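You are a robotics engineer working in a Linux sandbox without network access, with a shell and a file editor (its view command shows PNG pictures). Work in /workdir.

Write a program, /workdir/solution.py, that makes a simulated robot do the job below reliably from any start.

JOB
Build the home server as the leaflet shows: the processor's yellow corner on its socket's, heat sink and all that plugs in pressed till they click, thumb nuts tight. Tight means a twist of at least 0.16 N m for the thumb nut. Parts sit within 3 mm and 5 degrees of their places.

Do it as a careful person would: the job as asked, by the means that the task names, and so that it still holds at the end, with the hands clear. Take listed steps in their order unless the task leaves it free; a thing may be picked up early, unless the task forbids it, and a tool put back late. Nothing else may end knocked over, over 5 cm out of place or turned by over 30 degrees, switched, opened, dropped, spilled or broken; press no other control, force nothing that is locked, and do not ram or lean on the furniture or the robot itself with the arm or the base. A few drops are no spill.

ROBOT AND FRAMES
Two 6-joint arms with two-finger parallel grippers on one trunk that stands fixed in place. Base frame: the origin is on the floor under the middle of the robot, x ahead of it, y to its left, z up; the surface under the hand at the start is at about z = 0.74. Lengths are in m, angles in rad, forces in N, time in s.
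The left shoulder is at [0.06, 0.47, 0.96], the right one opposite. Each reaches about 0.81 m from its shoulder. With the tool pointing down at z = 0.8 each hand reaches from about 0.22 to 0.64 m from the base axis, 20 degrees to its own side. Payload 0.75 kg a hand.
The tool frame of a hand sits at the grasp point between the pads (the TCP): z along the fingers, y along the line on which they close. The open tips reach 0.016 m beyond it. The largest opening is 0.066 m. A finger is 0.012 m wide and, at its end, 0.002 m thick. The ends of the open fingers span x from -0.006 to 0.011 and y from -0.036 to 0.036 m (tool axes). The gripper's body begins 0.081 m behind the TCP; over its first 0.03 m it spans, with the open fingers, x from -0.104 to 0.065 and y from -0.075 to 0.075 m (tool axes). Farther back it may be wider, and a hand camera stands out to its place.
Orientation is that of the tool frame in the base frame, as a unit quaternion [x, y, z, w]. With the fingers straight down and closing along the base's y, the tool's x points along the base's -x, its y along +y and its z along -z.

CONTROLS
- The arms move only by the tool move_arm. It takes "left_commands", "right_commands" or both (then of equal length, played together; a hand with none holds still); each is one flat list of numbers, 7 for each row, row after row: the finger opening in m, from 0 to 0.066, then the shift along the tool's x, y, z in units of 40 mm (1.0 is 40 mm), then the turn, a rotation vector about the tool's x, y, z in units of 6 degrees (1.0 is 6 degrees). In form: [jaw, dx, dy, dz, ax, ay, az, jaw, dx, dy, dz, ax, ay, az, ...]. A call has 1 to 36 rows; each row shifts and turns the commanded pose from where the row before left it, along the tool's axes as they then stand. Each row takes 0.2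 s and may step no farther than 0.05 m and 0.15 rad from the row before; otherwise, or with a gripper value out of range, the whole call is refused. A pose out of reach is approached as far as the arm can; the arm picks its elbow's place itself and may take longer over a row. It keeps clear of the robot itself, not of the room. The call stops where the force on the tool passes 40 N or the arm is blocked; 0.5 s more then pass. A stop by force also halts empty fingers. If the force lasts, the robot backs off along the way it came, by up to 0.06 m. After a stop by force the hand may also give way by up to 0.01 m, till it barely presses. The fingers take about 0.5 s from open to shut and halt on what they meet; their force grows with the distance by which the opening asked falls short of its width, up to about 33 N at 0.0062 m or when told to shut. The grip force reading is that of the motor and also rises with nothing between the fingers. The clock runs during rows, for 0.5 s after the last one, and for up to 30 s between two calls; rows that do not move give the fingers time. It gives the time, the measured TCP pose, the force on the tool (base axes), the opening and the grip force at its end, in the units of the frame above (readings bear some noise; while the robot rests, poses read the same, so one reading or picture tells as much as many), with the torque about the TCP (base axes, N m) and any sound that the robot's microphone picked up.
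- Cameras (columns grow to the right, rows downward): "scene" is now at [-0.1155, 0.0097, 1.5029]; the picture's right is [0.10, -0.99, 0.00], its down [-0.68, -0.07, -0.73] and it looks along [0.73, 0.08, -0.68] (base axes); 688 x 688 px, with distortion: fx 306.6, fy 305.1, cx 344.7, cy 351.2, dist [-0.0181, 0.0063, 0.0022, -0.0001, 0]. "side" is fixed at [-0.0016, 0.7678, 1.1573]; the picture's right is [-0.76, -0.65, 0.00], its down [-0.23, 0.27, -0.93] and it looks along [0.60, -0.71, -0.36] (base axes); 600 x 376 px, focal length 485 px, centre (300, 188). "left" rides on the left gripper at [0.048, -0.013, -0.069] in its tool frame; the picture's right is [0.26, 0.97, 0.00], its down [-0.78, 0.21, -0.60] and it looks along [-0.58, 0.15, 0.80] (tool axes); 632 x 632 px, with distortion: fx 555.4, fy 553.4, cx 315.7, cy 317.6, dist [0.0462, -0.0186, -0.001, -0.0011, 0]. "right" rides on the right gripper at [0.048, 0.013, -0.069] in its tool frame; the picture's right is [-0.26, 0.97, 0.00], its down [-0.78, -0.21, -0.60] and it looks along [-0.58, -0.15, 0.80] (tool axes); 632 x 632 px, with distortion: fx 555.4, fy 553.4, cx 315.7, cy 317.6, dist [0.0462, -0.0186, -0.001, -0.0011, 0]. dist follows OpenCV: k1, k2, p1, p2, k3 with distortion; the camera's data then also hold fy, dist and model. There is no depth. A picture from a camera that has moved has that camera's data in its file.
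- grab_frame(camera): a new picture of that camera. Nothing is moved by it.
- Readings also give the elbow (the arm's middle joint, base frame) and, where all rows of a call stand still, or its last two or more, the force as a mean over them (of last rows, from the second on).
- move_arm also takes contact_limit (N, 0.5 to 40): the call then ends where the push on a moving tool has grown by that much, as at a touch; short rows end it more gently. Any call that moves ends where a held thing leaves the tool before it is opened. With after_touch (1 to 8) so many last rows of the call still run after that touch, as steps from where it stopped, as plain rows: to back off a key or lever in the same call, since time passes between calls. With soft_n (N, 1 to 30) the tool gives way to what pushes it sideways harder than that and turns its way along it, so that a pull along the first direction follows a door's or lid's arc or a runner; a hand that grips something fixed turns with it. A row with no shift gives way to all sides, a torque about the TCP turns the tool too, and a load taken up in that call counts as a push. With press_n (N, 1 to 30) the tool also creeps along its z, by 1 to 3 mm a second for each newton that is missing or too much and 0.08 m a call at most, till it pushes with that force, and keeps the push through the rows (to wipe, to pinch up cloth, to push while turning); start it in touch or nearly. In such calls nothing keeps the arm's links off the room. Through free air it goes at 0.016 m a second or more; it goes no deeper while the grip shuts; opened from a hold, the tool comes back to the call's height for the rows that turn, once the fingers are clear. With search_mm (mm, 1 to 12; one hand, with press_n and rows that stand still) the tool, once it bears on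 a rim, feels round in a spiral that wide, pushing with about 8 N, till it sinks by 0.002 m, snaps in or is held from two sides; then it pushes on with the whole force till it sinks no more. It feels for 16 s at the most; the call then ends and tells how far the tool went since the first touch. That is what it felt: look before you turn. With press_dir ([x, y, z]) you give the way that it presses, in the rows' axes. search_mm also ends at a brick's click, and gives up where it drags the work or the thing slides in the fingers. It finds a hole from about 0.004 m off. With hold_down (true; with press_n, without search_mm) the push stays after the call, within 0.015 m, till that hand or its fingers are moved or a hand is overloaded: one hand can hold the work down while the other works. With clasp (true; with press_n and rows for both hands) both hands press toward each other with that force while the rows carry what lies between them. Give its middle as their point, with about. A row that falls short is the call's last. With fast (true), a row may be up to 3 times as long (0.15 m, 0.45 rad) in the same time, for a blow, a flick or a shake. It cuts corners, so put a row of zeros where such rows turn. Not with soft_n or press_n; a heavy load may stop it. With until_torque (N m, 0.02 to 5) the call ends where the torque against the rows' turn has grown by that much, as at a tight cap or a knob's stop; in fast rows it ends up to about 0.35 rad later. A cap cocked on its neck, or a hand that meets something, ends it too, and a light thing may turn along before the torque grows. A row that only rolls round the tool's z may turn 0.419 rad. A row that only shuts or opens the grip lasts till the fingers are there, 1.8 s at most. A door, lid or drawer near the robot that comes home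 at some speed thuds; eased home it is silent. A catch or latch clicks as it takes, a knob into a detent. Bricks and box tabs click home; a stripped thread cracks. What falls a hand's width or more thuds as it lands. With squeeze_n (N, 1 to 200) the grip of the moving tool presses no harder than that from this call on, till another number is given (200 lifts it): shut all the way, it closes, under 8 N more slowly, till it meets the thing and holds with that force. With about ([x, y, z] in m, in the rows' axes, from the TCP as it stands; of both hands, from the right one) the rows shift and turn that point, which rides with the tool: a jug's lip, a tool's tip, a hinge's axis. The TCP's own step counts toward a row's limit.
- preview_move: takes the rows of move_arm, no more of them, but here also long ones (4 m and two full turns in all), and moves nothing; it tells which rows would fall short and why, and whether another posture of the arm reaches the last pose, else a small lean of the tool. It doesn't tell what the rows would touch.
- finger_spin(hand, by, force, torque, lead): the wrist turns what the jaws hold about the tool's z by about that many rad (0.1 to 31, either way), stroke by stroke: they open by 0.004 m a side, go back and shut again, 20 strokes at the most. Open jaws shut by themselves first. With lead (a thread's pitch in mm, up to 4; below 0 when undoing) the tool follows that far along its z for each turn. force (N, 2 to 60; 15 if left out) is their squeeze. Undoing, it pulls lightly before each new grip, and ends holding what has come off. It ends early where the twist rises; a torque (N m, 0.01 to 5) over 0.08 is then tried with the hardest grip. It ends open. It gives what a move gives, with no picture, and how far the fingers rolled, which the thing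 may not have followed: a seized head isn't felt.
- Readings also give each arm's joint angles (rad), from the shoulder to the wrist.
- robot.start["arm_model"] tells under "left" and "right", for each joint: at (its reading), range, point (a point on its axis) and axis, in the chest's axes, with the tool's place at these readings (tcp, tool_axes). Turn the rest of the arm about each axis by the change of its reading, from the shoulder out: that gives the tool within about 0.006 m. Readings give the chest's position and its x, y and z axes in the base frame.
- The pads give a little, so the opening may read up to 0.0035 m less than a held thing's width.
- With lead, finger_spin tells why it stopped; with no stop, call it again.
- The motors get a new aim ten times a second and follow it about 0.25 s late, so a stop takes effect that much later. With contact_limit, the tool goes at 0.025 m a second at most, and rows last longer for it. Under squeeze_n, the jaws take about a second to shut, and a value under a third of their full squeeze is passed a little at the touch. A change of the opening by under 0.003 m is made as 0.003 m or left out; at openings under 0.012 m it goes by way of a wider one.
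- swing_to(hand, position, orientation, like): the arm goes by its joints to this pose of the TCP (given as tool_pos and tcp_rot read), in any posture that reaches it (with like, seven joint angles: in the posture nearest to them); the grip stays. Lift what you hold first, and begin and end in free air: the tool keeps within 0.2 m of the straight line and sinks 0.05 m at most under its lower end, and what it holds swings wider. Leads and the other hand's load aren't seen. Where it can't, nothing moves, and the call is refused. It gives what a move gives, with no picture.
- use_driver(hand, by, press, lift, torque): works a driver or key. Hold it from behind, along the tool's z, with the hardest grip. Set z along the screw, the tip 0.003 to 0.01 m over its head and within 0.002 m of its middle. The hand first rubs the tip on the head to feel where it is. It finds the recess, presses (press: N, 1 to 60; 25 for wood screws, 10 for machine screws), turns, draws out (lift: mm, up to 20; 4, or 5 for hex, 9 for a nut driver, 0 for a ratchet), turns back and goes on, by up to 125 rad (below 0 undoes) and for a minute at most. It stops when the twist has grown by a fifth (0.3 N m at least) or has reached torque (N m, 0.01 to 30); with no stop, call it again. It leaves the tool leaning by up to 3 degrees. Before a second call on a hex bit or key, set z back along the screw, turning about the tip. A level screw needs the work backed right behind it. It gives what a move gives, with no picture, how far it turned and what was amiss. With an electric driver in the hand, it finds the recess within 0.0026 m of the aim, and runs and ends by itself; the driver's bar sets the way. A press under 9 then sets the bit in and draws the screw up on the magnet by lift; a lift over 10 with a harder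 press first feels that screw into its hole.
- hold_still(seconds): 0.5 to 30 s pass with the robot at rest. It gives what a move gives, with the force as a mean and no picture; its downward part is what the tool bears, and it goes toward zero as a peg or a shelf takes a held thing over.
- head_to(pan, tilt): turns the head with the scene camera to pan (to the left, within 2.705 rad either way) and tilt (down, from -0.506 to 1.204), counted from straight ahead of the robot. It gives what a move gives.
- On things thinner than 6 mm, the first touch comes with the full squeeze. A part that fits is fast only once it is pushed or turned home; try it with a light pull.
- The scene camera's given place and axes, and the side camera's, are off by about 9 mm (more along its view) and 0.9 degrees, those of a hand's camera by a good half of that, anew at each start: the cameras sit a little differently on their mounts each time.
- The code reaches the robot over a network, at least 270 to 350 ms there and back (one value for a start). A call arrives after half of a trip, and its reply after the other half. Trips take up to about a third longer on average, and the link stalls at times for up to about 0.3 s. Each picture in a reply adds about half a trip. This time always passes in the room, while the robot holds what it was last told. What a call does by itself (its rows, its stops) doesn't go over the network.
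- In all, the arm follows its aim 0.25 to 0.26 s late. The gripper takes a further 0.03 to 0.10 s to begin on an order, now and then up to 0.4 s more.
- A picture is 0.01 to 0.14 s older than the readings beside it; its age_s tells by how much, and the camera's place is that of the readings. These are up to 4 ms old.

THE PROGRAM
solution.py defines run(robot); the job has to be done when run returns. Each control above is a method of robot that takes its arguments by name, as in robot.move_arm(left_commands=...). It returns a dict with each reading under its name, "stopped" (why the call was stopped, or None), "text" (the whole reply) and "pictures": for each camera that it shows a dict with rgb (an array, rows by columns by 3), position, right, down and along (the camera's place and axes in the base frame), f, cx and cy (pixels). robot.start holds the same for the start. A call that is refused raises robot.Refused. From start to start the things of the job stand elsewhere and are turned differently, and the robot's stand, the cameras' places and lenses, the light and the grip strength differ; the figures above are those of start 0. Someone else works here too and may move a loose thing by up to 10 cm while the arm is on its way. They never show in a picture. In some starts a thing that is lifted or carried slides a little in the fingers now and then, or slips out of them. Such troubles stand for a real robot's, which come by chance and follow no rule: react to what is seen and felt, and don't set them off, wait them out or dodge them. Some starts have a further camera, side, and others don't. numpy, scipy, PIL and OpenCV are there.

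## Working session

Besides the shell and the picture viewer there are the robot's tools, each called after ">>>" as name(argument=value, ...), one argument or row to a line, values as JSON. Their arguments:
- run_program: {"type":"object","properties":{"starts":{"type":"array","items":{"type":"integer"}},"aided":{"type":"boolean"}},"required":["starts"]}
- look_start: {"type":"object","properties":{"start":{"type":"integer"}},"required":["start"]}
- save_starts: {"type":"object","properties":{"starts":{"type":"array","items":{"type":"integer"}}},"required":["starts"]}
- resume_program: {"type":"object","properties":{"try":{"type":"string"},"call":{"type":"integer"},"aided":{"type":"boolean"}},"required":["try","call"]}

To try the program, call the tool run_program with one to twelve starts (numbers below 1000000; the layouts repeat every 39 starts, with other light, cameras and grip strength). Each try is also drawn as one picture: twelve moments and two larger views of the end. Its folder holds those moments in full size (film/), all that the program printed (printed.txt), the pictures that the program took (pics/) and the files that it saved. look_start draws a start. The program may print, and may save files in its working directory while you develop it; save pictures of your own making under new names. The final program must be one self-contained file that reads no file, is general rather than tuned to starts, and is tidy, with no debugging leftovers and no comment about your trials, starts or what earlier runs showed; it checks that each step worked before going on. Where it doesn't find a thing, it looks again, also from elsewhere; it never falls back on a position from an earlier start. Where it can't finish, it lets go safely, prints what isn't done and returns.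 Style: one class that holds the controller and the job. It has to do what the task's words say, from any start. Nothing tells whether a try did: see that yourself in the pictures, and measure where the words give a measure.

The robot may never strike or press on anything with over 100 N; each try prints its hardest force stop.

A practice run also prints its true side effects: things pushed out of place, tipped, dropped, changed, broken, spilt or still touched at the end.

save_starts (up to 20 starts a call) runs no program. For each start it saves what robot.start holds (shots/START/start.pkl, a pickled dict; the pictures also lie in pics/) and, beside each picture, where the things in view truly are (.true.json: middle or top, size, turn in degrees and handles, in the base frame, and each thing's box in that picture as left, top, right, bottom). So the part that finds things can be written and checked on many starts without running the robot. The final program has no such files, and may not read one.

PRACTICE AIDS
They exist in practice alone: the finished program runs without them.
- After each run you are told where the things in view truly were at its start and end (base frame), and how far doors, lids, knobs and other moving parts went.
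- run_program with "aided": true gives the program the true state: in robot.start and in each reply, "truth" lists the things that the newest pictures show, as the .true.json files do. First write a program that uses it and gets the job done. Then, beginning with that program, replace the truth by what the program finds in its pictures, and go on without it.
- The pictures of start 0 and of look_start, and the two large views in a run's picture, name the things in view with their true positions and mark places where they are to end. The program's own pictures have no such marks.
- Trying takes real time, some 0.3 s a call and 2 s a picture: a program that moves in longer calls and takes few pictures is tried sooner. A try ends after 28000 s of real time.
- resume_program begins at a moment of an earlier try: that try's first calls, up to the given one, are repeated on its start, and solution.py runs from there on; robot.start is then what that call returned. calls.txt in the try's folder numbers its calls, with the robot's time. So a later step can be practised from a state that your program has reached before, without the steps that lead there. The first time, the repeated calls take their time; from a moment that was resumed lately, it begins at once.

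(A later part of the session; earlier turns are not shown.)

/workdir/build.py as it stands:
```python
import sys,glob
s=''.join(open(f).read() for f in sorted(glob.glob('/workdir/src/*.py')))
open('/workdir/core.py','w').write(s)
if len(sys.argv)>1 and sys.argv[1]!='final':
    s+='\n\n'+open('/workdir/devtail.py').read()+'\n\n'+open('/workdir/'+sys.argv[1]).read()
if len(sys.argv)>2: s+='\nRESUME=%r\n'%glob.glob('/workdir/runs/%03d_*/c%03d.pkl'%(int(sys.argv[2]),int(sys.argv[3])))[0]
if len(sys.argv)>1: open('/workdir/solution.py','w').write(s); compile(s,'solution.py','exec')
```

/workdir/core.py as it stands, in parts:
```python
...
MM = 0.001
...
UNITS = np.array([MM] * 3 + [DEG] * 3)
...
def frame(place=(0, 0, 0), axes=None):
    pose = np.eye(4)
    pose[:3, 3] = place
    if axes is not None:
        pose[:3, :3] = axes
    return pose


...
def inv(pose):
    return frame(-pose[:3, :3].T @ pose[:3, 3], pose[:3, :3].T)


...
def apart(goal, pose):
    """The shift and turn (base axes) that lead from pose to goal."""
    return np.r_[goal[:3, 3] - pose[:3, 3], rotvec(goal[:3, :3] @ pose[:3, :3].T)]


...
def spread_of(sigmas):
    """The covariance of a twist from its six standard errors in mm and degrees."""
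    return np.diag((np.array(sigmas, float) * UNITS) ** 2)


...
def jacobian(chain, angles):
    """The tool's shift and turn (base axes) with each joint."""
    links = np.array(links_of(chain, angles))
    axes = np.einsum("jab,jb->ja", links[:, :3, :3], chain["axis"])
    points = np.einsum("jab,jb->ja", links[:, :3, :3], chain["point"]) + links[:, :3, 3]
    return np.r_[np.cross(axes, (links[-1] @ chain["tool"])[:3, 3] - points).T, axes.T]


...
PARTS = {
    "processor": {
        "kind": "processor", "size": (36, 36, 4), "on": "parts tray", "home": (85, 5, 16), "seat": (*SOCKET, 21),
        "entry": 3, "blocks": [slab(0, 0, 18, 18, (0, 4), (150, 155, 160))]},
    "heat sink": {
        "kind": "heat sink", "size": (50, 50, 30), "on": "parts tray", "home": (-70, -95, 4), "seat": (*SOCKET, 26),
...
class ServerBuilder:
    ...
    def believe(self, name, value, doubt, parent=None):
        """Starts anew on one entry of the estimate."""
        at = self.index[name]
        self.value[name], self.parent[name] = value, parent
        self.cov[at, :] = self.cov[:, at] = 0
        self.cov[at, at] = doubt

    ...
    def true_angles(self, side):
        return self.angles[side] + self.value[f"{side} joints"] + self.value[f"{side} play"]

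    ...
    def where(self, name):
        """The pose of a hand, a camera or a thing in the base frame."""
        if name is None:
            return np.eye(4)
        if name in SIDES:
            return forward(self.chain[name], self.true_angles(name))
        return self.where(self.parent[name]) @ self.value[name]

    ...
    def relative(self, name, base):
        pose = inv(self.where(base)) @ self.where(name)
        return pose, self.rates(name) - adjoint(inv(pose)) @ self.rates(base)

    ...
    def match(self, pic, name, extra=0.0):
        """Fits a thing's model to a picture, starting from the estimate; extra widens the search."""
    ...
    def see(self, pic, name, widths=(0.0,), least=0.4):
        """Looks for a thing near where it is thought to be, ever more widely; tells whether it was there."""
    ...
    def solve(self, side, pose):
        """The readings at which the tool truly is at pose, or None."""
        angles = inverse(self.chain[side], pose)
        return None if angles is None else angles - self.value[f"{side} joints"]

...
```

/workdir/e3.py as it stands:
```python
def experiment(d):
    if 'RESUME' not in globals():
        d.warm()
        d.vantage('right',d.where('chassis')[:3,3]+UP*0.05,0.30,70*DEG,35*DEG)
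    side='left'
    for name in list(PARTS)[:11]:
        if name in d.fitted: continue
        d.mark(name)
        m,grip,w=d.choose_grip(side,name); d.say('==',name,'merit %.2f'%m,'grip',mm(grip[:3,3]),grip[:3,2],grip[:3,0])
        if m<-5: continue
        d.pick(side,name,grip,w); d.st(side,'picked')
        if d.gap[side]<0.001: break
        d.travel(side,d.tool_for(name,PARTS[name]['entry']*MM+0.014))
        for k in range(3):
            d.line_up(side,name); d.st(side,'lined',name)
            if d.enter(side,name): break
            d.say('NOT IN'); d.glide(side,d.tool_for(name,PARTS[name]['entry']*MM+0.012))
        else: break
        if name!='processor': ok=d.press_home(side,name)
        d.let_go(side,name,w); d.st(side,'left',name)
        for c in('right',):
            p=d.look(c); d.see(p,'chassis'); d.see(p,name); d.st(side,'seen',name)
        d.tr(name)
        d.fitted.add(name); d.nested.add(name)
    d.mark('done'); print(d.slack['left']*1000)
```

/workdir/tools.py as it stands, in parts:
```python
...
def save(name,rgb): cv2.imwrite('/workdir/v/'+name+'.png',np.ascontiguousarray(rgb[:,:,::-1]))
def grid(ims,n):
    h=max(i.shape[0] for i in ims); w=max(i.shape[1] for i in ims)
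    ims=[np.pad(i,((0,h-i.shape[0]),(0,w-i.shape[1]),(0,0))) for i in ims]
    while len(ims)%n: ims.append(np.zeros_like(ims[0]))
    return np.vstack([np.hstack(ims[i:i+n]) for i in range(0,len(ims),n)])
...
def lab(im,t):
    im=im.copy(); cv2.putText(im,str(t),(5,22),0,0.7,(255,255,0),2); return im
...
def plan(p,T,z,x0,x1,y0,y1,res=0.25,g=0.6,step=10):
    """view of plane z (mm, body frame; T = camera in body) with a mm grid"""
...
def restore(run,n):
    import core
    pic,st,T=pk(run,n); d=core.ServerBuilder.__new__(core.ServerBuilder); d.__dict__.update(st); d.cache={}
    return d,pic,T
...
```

View /workdir/v/a.png

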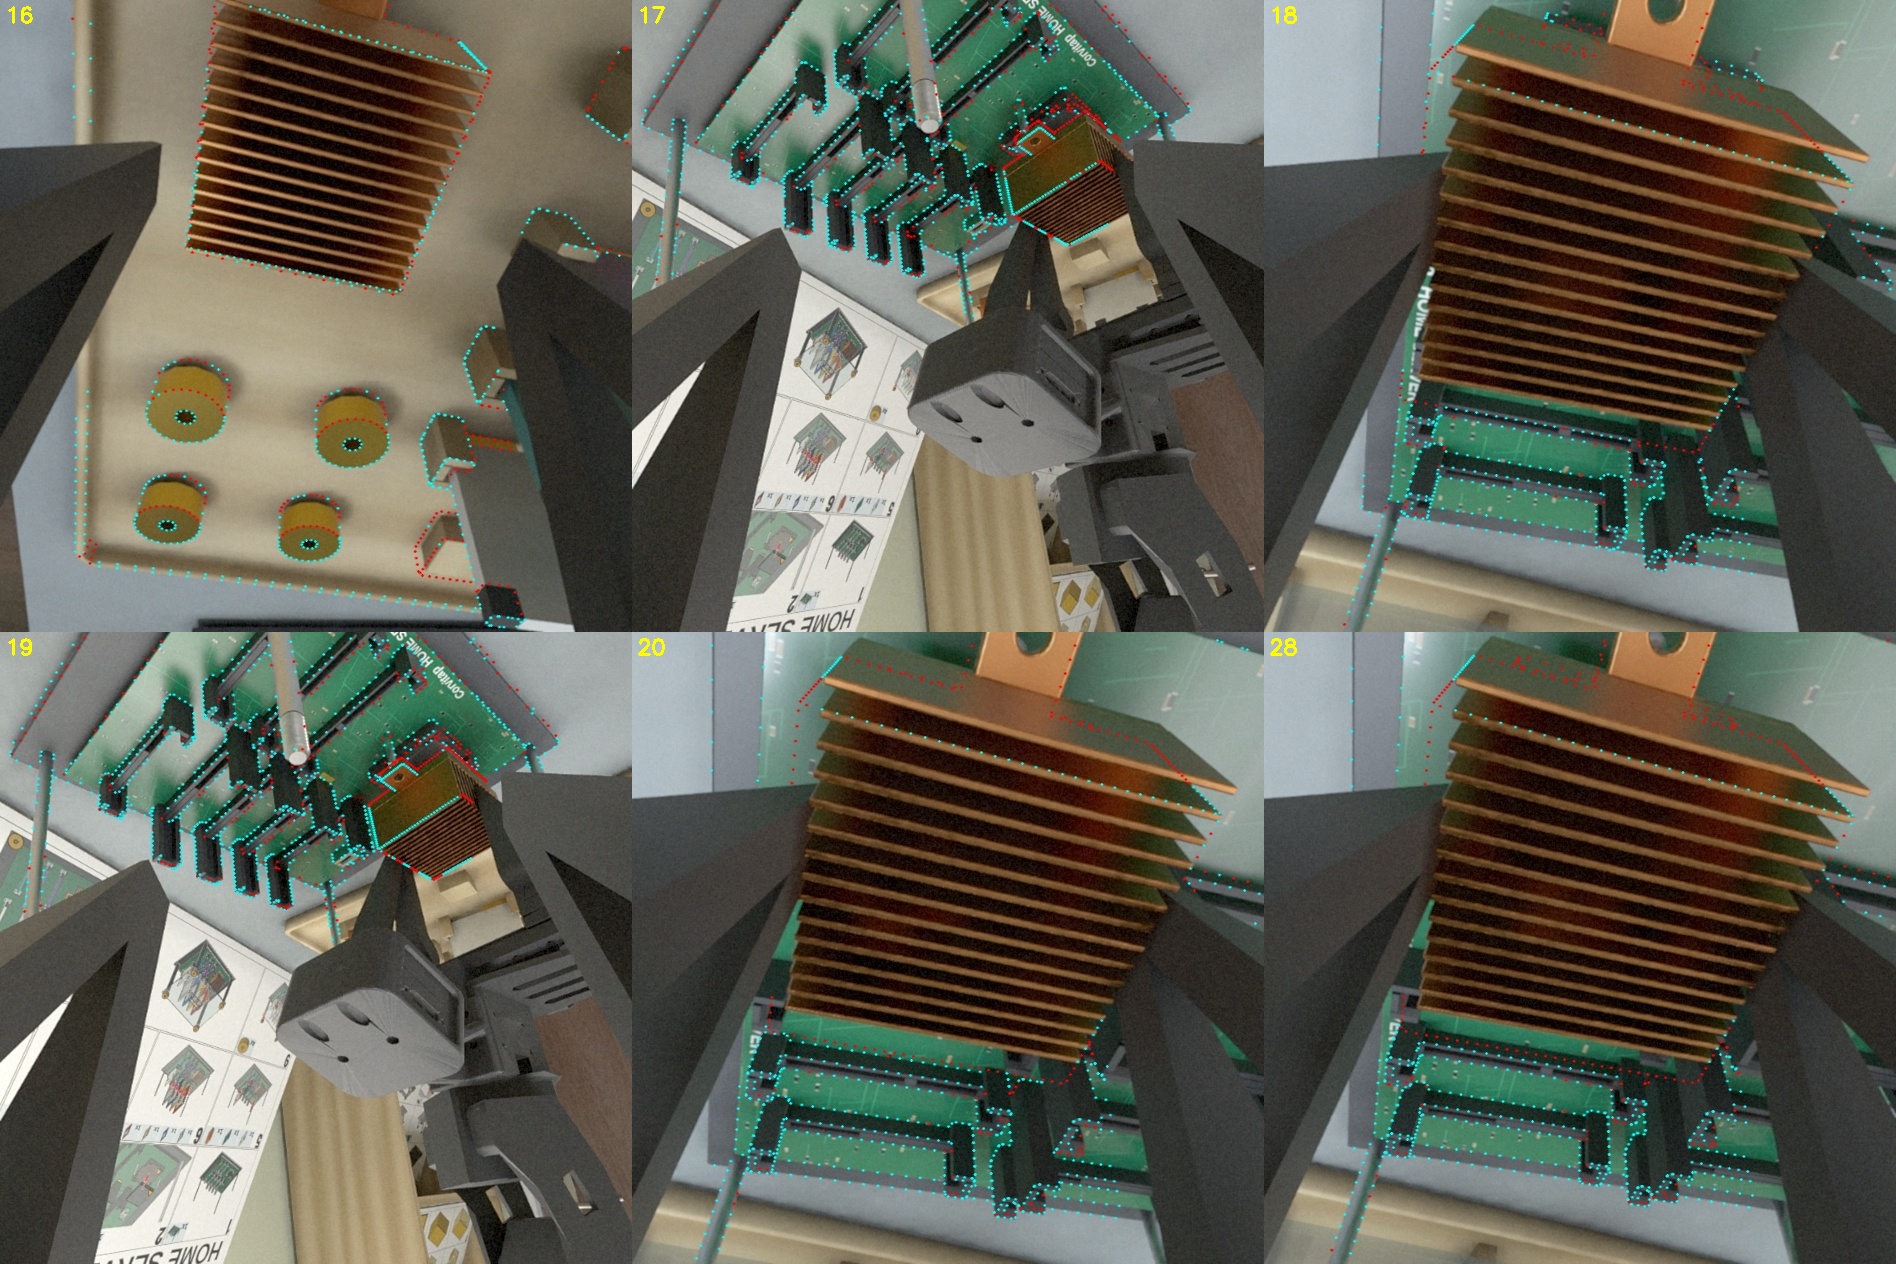

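```bash
cd /workdir && cat > g3.py <<'EOF'
from tools import *
from core import *
np.set_printoptions(suppress=True,precision=2,linewidth=200,floatmode='fixed')
d0,_,_=restore(13,28)
for n in range(9,29):
    d,p,T=restore(13,n)
    if p['camera'][0]!='l': continue
    name='chassis' if n not in (10,16) else 'parts tray'
    for k in ('left joints','left camera','chassis','parts tray'): d.value[k]=d0.value[k]
    f=d.match(p,name,spread_of((1,1,1,.2,.2,.2)))
    tool=d.where(name)@inv(f['pose'])@inv(d.value['left camera'])
    e=apart(tool,d.where('left')); J=jacobian(d.chain['left'],d.true_angles('left'))
    print(n,'%.2f'%f['share'],e/UNITS,'dq',np.linalg.solve(J,e)*1000,'trend',d.trend['left'].astype(int),'F',d.force['left'],p.get('age_s'),d.held['left'])
ims=[]
for run,n in ((13,16),(13,18),(11,16),(11,18)):
    d,p,T=restore(run,n)
    if (run,n)==(11,18): d.believe('heat sink',frame(np.array(PARTS['heat sink']['seat'])*MM),spread_of((.1,)*6),'chassis'); d.see(p,'chassis'); C=inv(d.relative('heat sink',p['camera'])[0])
    elif n==16 and run==13: d.see(p,'parts tray'); C=inv(d.relative('heat sink',p['camera'])[0])
    else: continue
    for z in (30,4): ims.append(lab(plan(p,C,z,-42,42,-32,32,0.11,0.5,5),'%d z%d'%(n,z)))
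save('a',grid(ims,2))
EOF
python3 g3.py
```

```text
9 0.66 [ 0.55  0.59  0.58  0.11 -0.16  0.01] dq [-0.28 -0.91 -0.50 -3.37  0.87  0.43] trend [ 1  1 -1 -1  1  1] F [-10.70  12.10  -3.20] 0.049 None
10 0.66 [-0.46 -0.15  0.30 -0.07 -0.25  0.16] dq [ 1.27 -3.62  5.36 -1.20 -6.14  4.88] trend [ 1  1  1 -1 -1 -1] F [ 2.50 -0.80  2.60] 0.028 None
12 0.78 [-0.10  0.18  0.45  0.01  0.19 -0.08] dq [-1.07 -0.08 -1.64  2.77  4.12 -4.03] trend [ 1  1  1  1 -1  1] F [ 1.40 -2.80  3.10] 0.054 processor
14 0.79 [-0.25  0.35  0.19  0.04  0.24 -0.12] dq [-1.25  0.40 -1.62  3.12  5.08 -4.81] trend [-1 -1  1  1 -1 -1] F [ 6.50 -6.90 -5.80] 0.038 processor
16 0.66 [ 0.12  0.22 -0.36  0.11  0.01 -0.11] dq [ 0.48  1.53 -0.31 -3.08 -0.87  1.08] trend [-1  1  1 -1 -1 -1] F [ 2.50 -0.60  4.00] 0.027 None
18 0.77 [ 0.52  0.42  0.37 -0.06 -0.08  0.03] dq [-1.24 -1.57  1.47 -0.39 -1.66 -0.46] trend [ 1  1  1  1 -1  1] F [ 0.80 -1.60  2.00] 0.042 heat sink
20 0.83 [ 0.12  0.19  0.24 -0.05 -0.09  0.10] dq [-0.19 -1.57  2.02 -0.77 -2.12  2.02] trend [ 1  1  1 -1 -1  1] F [0.20 0.20 0.90] 0.038 heat sink
22 0.75 [ 0.15  0.43  0.09 -0.09 -0.12  0.08] dq [-0.65 -2.30  3.96 -0.57 -4.28  1.01] trend [-1 -1 -1  1  1 -1] F [ 6.70 -7.60 -8.50] 0.038 heat sink
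24 0.81 [-0.07  0.26 -0.05 -0.01 -0.04  0.10] dq [-0.08 -0.94  1.98 -0.53 -1.65  1.88] trend [-1  1 -1  1 -1 -1] F [-7.00  5.60 -0.20] 0.03 heat sink
26 0.75 [ 0.03  0.30  0.13 -0.05 -0.14  0.06] dq [-0.04 -2.17  3.55 -1.23 -3.68  1.61] trend [ 1 -1  1 -1  1  1] F [ 11.70 -10.70  -7.70] 0.054 heat sink
28 0.80 [ 0.02  0.16  0.33 -0.05 -0.10  0.06] dq [ 0.02 -1.97  2.40 -0.81 -2.31  1.43] trend [ 1 -1  1  1 -1 -1] F [ 10.80 -10.70  -7.80] 0.045 heat sink
```

View /workdir/v/a.png

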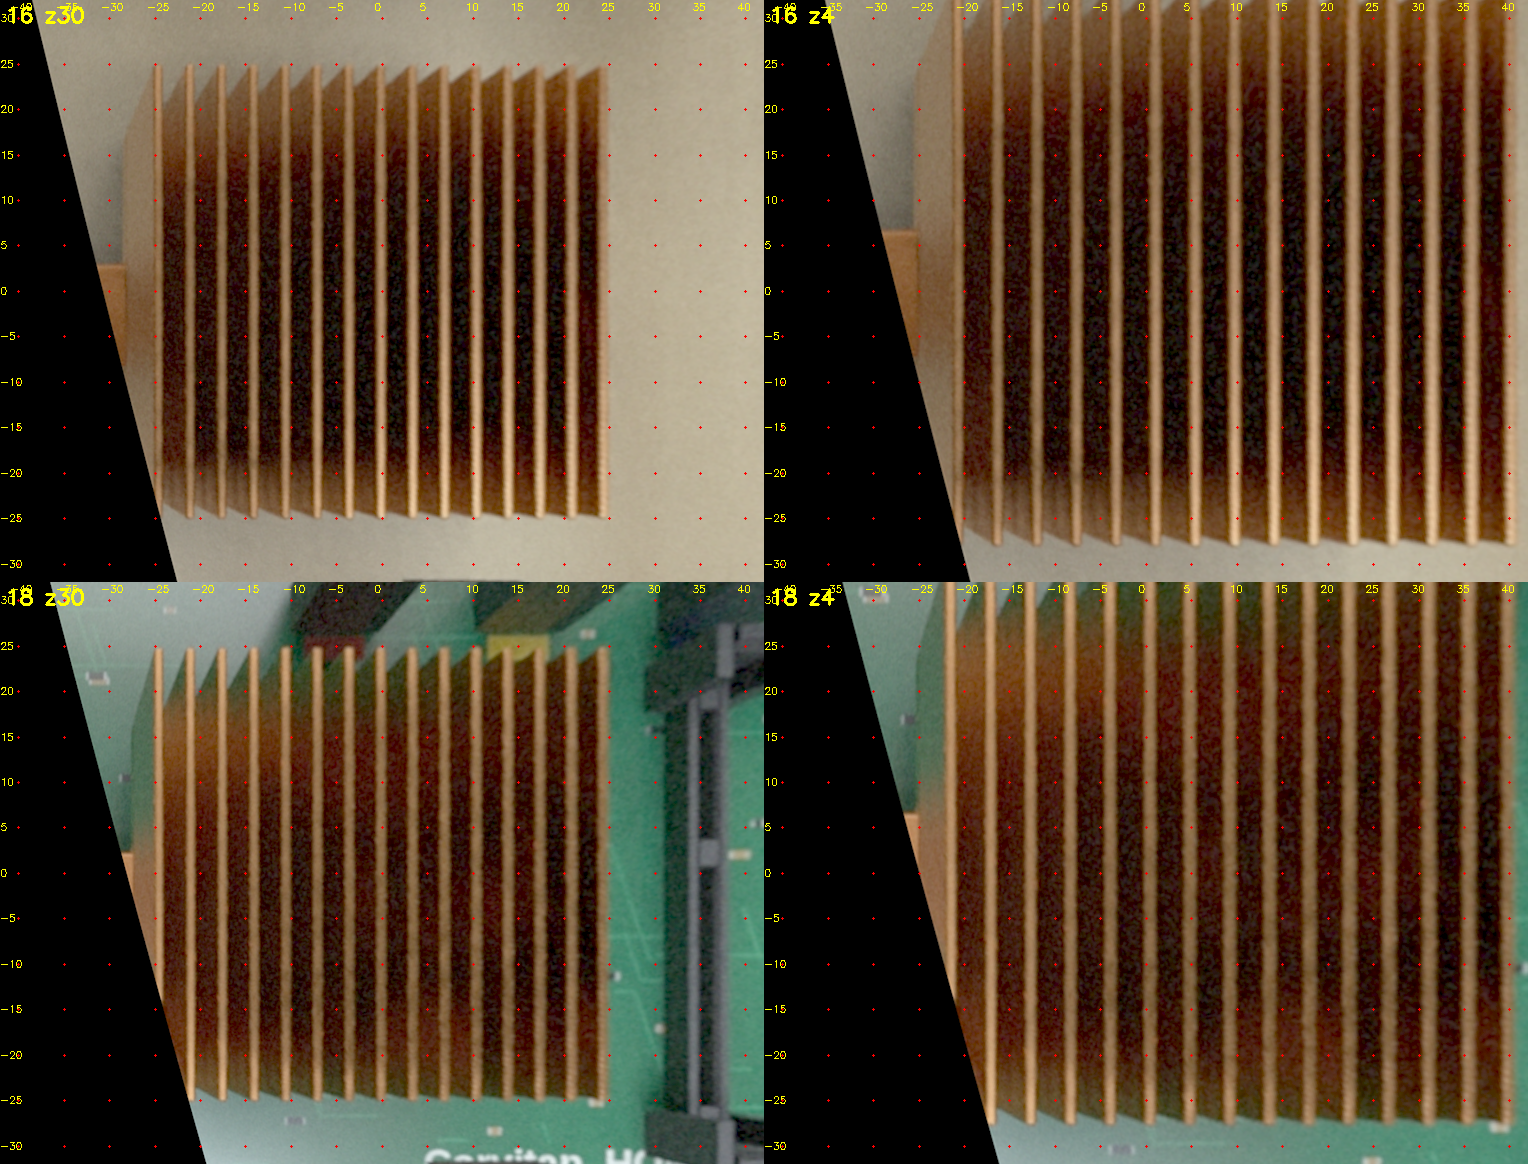

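```bash
cd /workdir; ls; wc -l src/*.py devtail.py e3.py tools.py build.py; cat src/10_geom.py src/20_arm.py
```

```text
Ts4.pkl
__pycache__
a10.py
a11.py
a12.py
a7.pkl
a7.py
a8.pkl
a8.py
a9.py
build.py
cal35.pkl
ch.pkl
core.py
dev.py
devtail.py
e1.py
e2.py
e3.py
e4.py
g1.py
g2.py
g3.py
k1.py
k2.py
k3.py
lg.py
m1.py
m2.py
m3.py
m4.py
m5.py
old
pics
runs
shots
solution.py
src
start0
t1.py
tools.py
tr.pkl
v
   99 src/10_geom.py
   73 src/20_arm.py
  196 src/30_models.py
  271 src/40_vision.py
  403 src/50_class.py
  108 src/60_parts.py
   97 devtail.py
   25 e3.py
   81 tools.py
    7 build.py
 1360 total
"""Builds the home server: finds the parts by matching edge models to the pictures, and fits them one by one."""
import itertools

import cv2
import numpy as np
from scipy.spatial.transform import Rotation

MM = 0.001
DEG = np.pi / 180
UNITS = np.array([MM] * 3 + [DEG] * 3)
UP = np.array([0.0, 0.0, 1.0])
DOWN = np.diag([-1.0, 1.0, -1.0])
TABLE_Z = 0.74
SIDES = ("left", "right")


# ---------------------------------------------------------------- poses

def spin(vector):
    return cv2.Rodrigues(np.asarray(vector, float))[0]


def rot(axis, angle):
    return spin(np.eye(3)["xyz".index(axis)] * angle)


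def rotvec(matrix):
    return Rotation.from_matrix(matrix).as_rotvec()


def frame(place=(0, 0, 0), axes=None):
    pose = np.eye(4)
    pose[:3, 3] = place
    if axes is not None:
        pose[:3, :3] = axes
    return pose


def twist(six):
    return frame(six[:3], spin(six[3:]))


def untwist(pose):
    return np.r_[pose[:3, 3], rotvec(pose[:3, :3])]


def inv(pose):
    return frame(-pose[:3, :3].T @ pose[:3, 3], pose[:3, :3].T)


def adjoint(pose):
    """Takes a small twist from the frame that pose describes to the frame that pose is given in."""
    axes = pose[:3, :3]
    return np.block([[axes, np.cross(pose[:3, 3], axes.T).T], [np.zeros((3, 3)), axes]])


def carry(pose, points):
    return np.asarray(points, float) @ pose[:3, :3].T + pose[:3, 3]


def shifted(pose, by):
    return frame(pose[:3, 3] + by, pose[:3, :3])


def raised(pose, by):
    return shifted(pose, UP * by)


def apart(goal, pose):
    """The shift and turn (base axes) that lead from pose to goal."""
    return np.r_[goal[:3, 3] - pose[:3, 3], rotvec(goal[:3, :3] @ pose[:3, :3].T)]


def between(start, end, share):
    step = apart(end, start) * share
    return frame(start[:3, 3] + step[:3], spin(step[3:]) @ start[:3, :3])


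def yaw_of(pose):
    return np.arctan2(pose[1, 0], pose[0, 0])


def lying(x, y, yaw, z=TABLE_Z):
    return frame((x, y, z), rot("z", yaw))


def wrap(angle, period=2 * np.pi):
    return (angle + period / 2) % period - period / 2


def norm(vector):
    return float(np.linalg.norm(vector))


def spread_of(sigmas):
    """The covariance of a twist from its six standard errors in mm and degrees."""
    return np.diag((np.array(sigmas, float) * UNITS) ** 2)


# ---------------------------------------------------------------- the arms' geometry

JOINTS = [0, 1, 3, 4, 5, 6]
STRAIGHTEST_ELBOW = 0.48
FLATTEST_WRIST = 0.3


def links_of(chain, angles):
    """The pose of the link after each joint, counted from where it is at the angles "at"."""
    link, links = np.eye(4), []
    for point, axis, angle in zip(chain["point"], chain["axis"], angles - chain["at"]):
        turn = spin(axis * angle)
        link = link @ frame(point - turn @ point, turn)
        links.append(link)
    return links


def chain_of(model, chest):
    """An arm's six axes and its tool in the base frame, with the wrist's three joints at zero."""
    axes = np.array(model["axis"])[JOINTS]
    chain = {"at": np.array(model["at"])[JOINTS], "point": np.array(model["point"])[JOINTS] + chest,
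             "axis": axes / np.linalg.norm(axes, axis=1)[:, None]}
    tool = frame(np.array(model["tcp"]) + chest, Rotation.from_matrix(np.array(model["tool_axes"]).T).as_matrix())
    at = np.r_[chain["at"][:3], 0, 0, 0]
    links = links_of(chain, at)
    limits = np.array(model["range"])[JOINTS] + [0.07, -0.07]
    limits[2, 0], limits[3], limits[4, 0] = STRAIGHTEST_ELBOW, (-2.0, 2.0), FLATTEST_WRIST
    return {"at": at, "limits": limits, "tool": links[-1] @ tool,
            "point": np.array([carry(link, point) for link, point in zip(links, chain["point"])]),
            "axis": np.array([link[:3, :3] @ axis for link, axis in zip(links, chain["axis"])])}


def forward(chain, angles):
    return links_of(chain, angles)[-1] @ chain["tool"]


def jacobian(chain, angles):
    """The tool's shift and turn (base axes) with each joint."""
    links = np.array(links_of(chain, angles))
    axes = np.einsum("jab,jb->ja", links[:, :3, :3], chain["axis"])
    points = np.einsum("jab,jb->ja", links[:, :3, :3], chain["point"]) + links[:, :3, 3]
    return np.r_[np.cross(axes, (links[-1] @ chain["tool"])[:3, 3] - points).T, axes.T]


def inverse(chain, goal):
    """The joint angles (elbow up, wrist bent down) that put the tool at goal, or None if it is out of reach."""
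    shoulder, elbow, wrist = chain["point"][[1, 2, 4]]
    ahead = np.cross(chain["axis"][1], UP)
    upper, lower = (complex(link @ ahead, link[2]) for link in (elbow - shoulder, wrist - elbow))
    aim = carry(goal @ inv(chain["tool"]), wrist) - shoulder
    span = complex(np.hypot(aim[0], aim[1]), aim[2])
    bend = (abs(upper) ** 2 + abs(span) ** 2 - abs(lower) ** 2) / (2 * abs(upper) * abs(span))
    if abs(bend) >= 1:
        return None
    new_upper = span / abs(span) * abs(upper) * np.exp(1j * np.arccos(bend))
    swing = wrap(np.arctan2(aim[1], aim[0]) - np.arctan2(ahead[1], ahead[0]))
    lean, dip = np.angle(upper / new_upper), np.angle(lower / (span - new_upper))
    roll, pitch = chain["axis"][3], chain["axis"][4]
    basis = np.c_[roll, pitch, np.cross(roll, pitch)]
    forearm = rot("z", swing) @ spin(chain["axis"][1] * dip)
    rest = basis.T @ forearm.T @ goal[:3, :3] @ chain["tool"][:3, :3].T @ basis
    angles = chain["at"] + [swing * chain["axis"][0, 2], lean, dip - lean, np.arctan2(rest[1, 0], -rest[2, 0]),
                            np.arccos(np.clip(rest[0, 0], -1, 1)), np.arctan2(rest[0, 1], rest[0, 2])]
    inside = (angles > chain["limits"][:, 0]).all() and (angles < chain["limits"][:, 1]).all()
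    return angles if inside else None


def ease_of(chain, angles):
    """From 0 for a posture at a joint's limit to 1 for one that is well inside them all."""
    room = np.minimum(angles - chain["limits"][:, 0], chain["limits"][:, 1] - angles)
    return float(np.clip(room / [0.2, 0.2, 0.45, 0.8, 0.35, 0.2], 0, 1).min())
```

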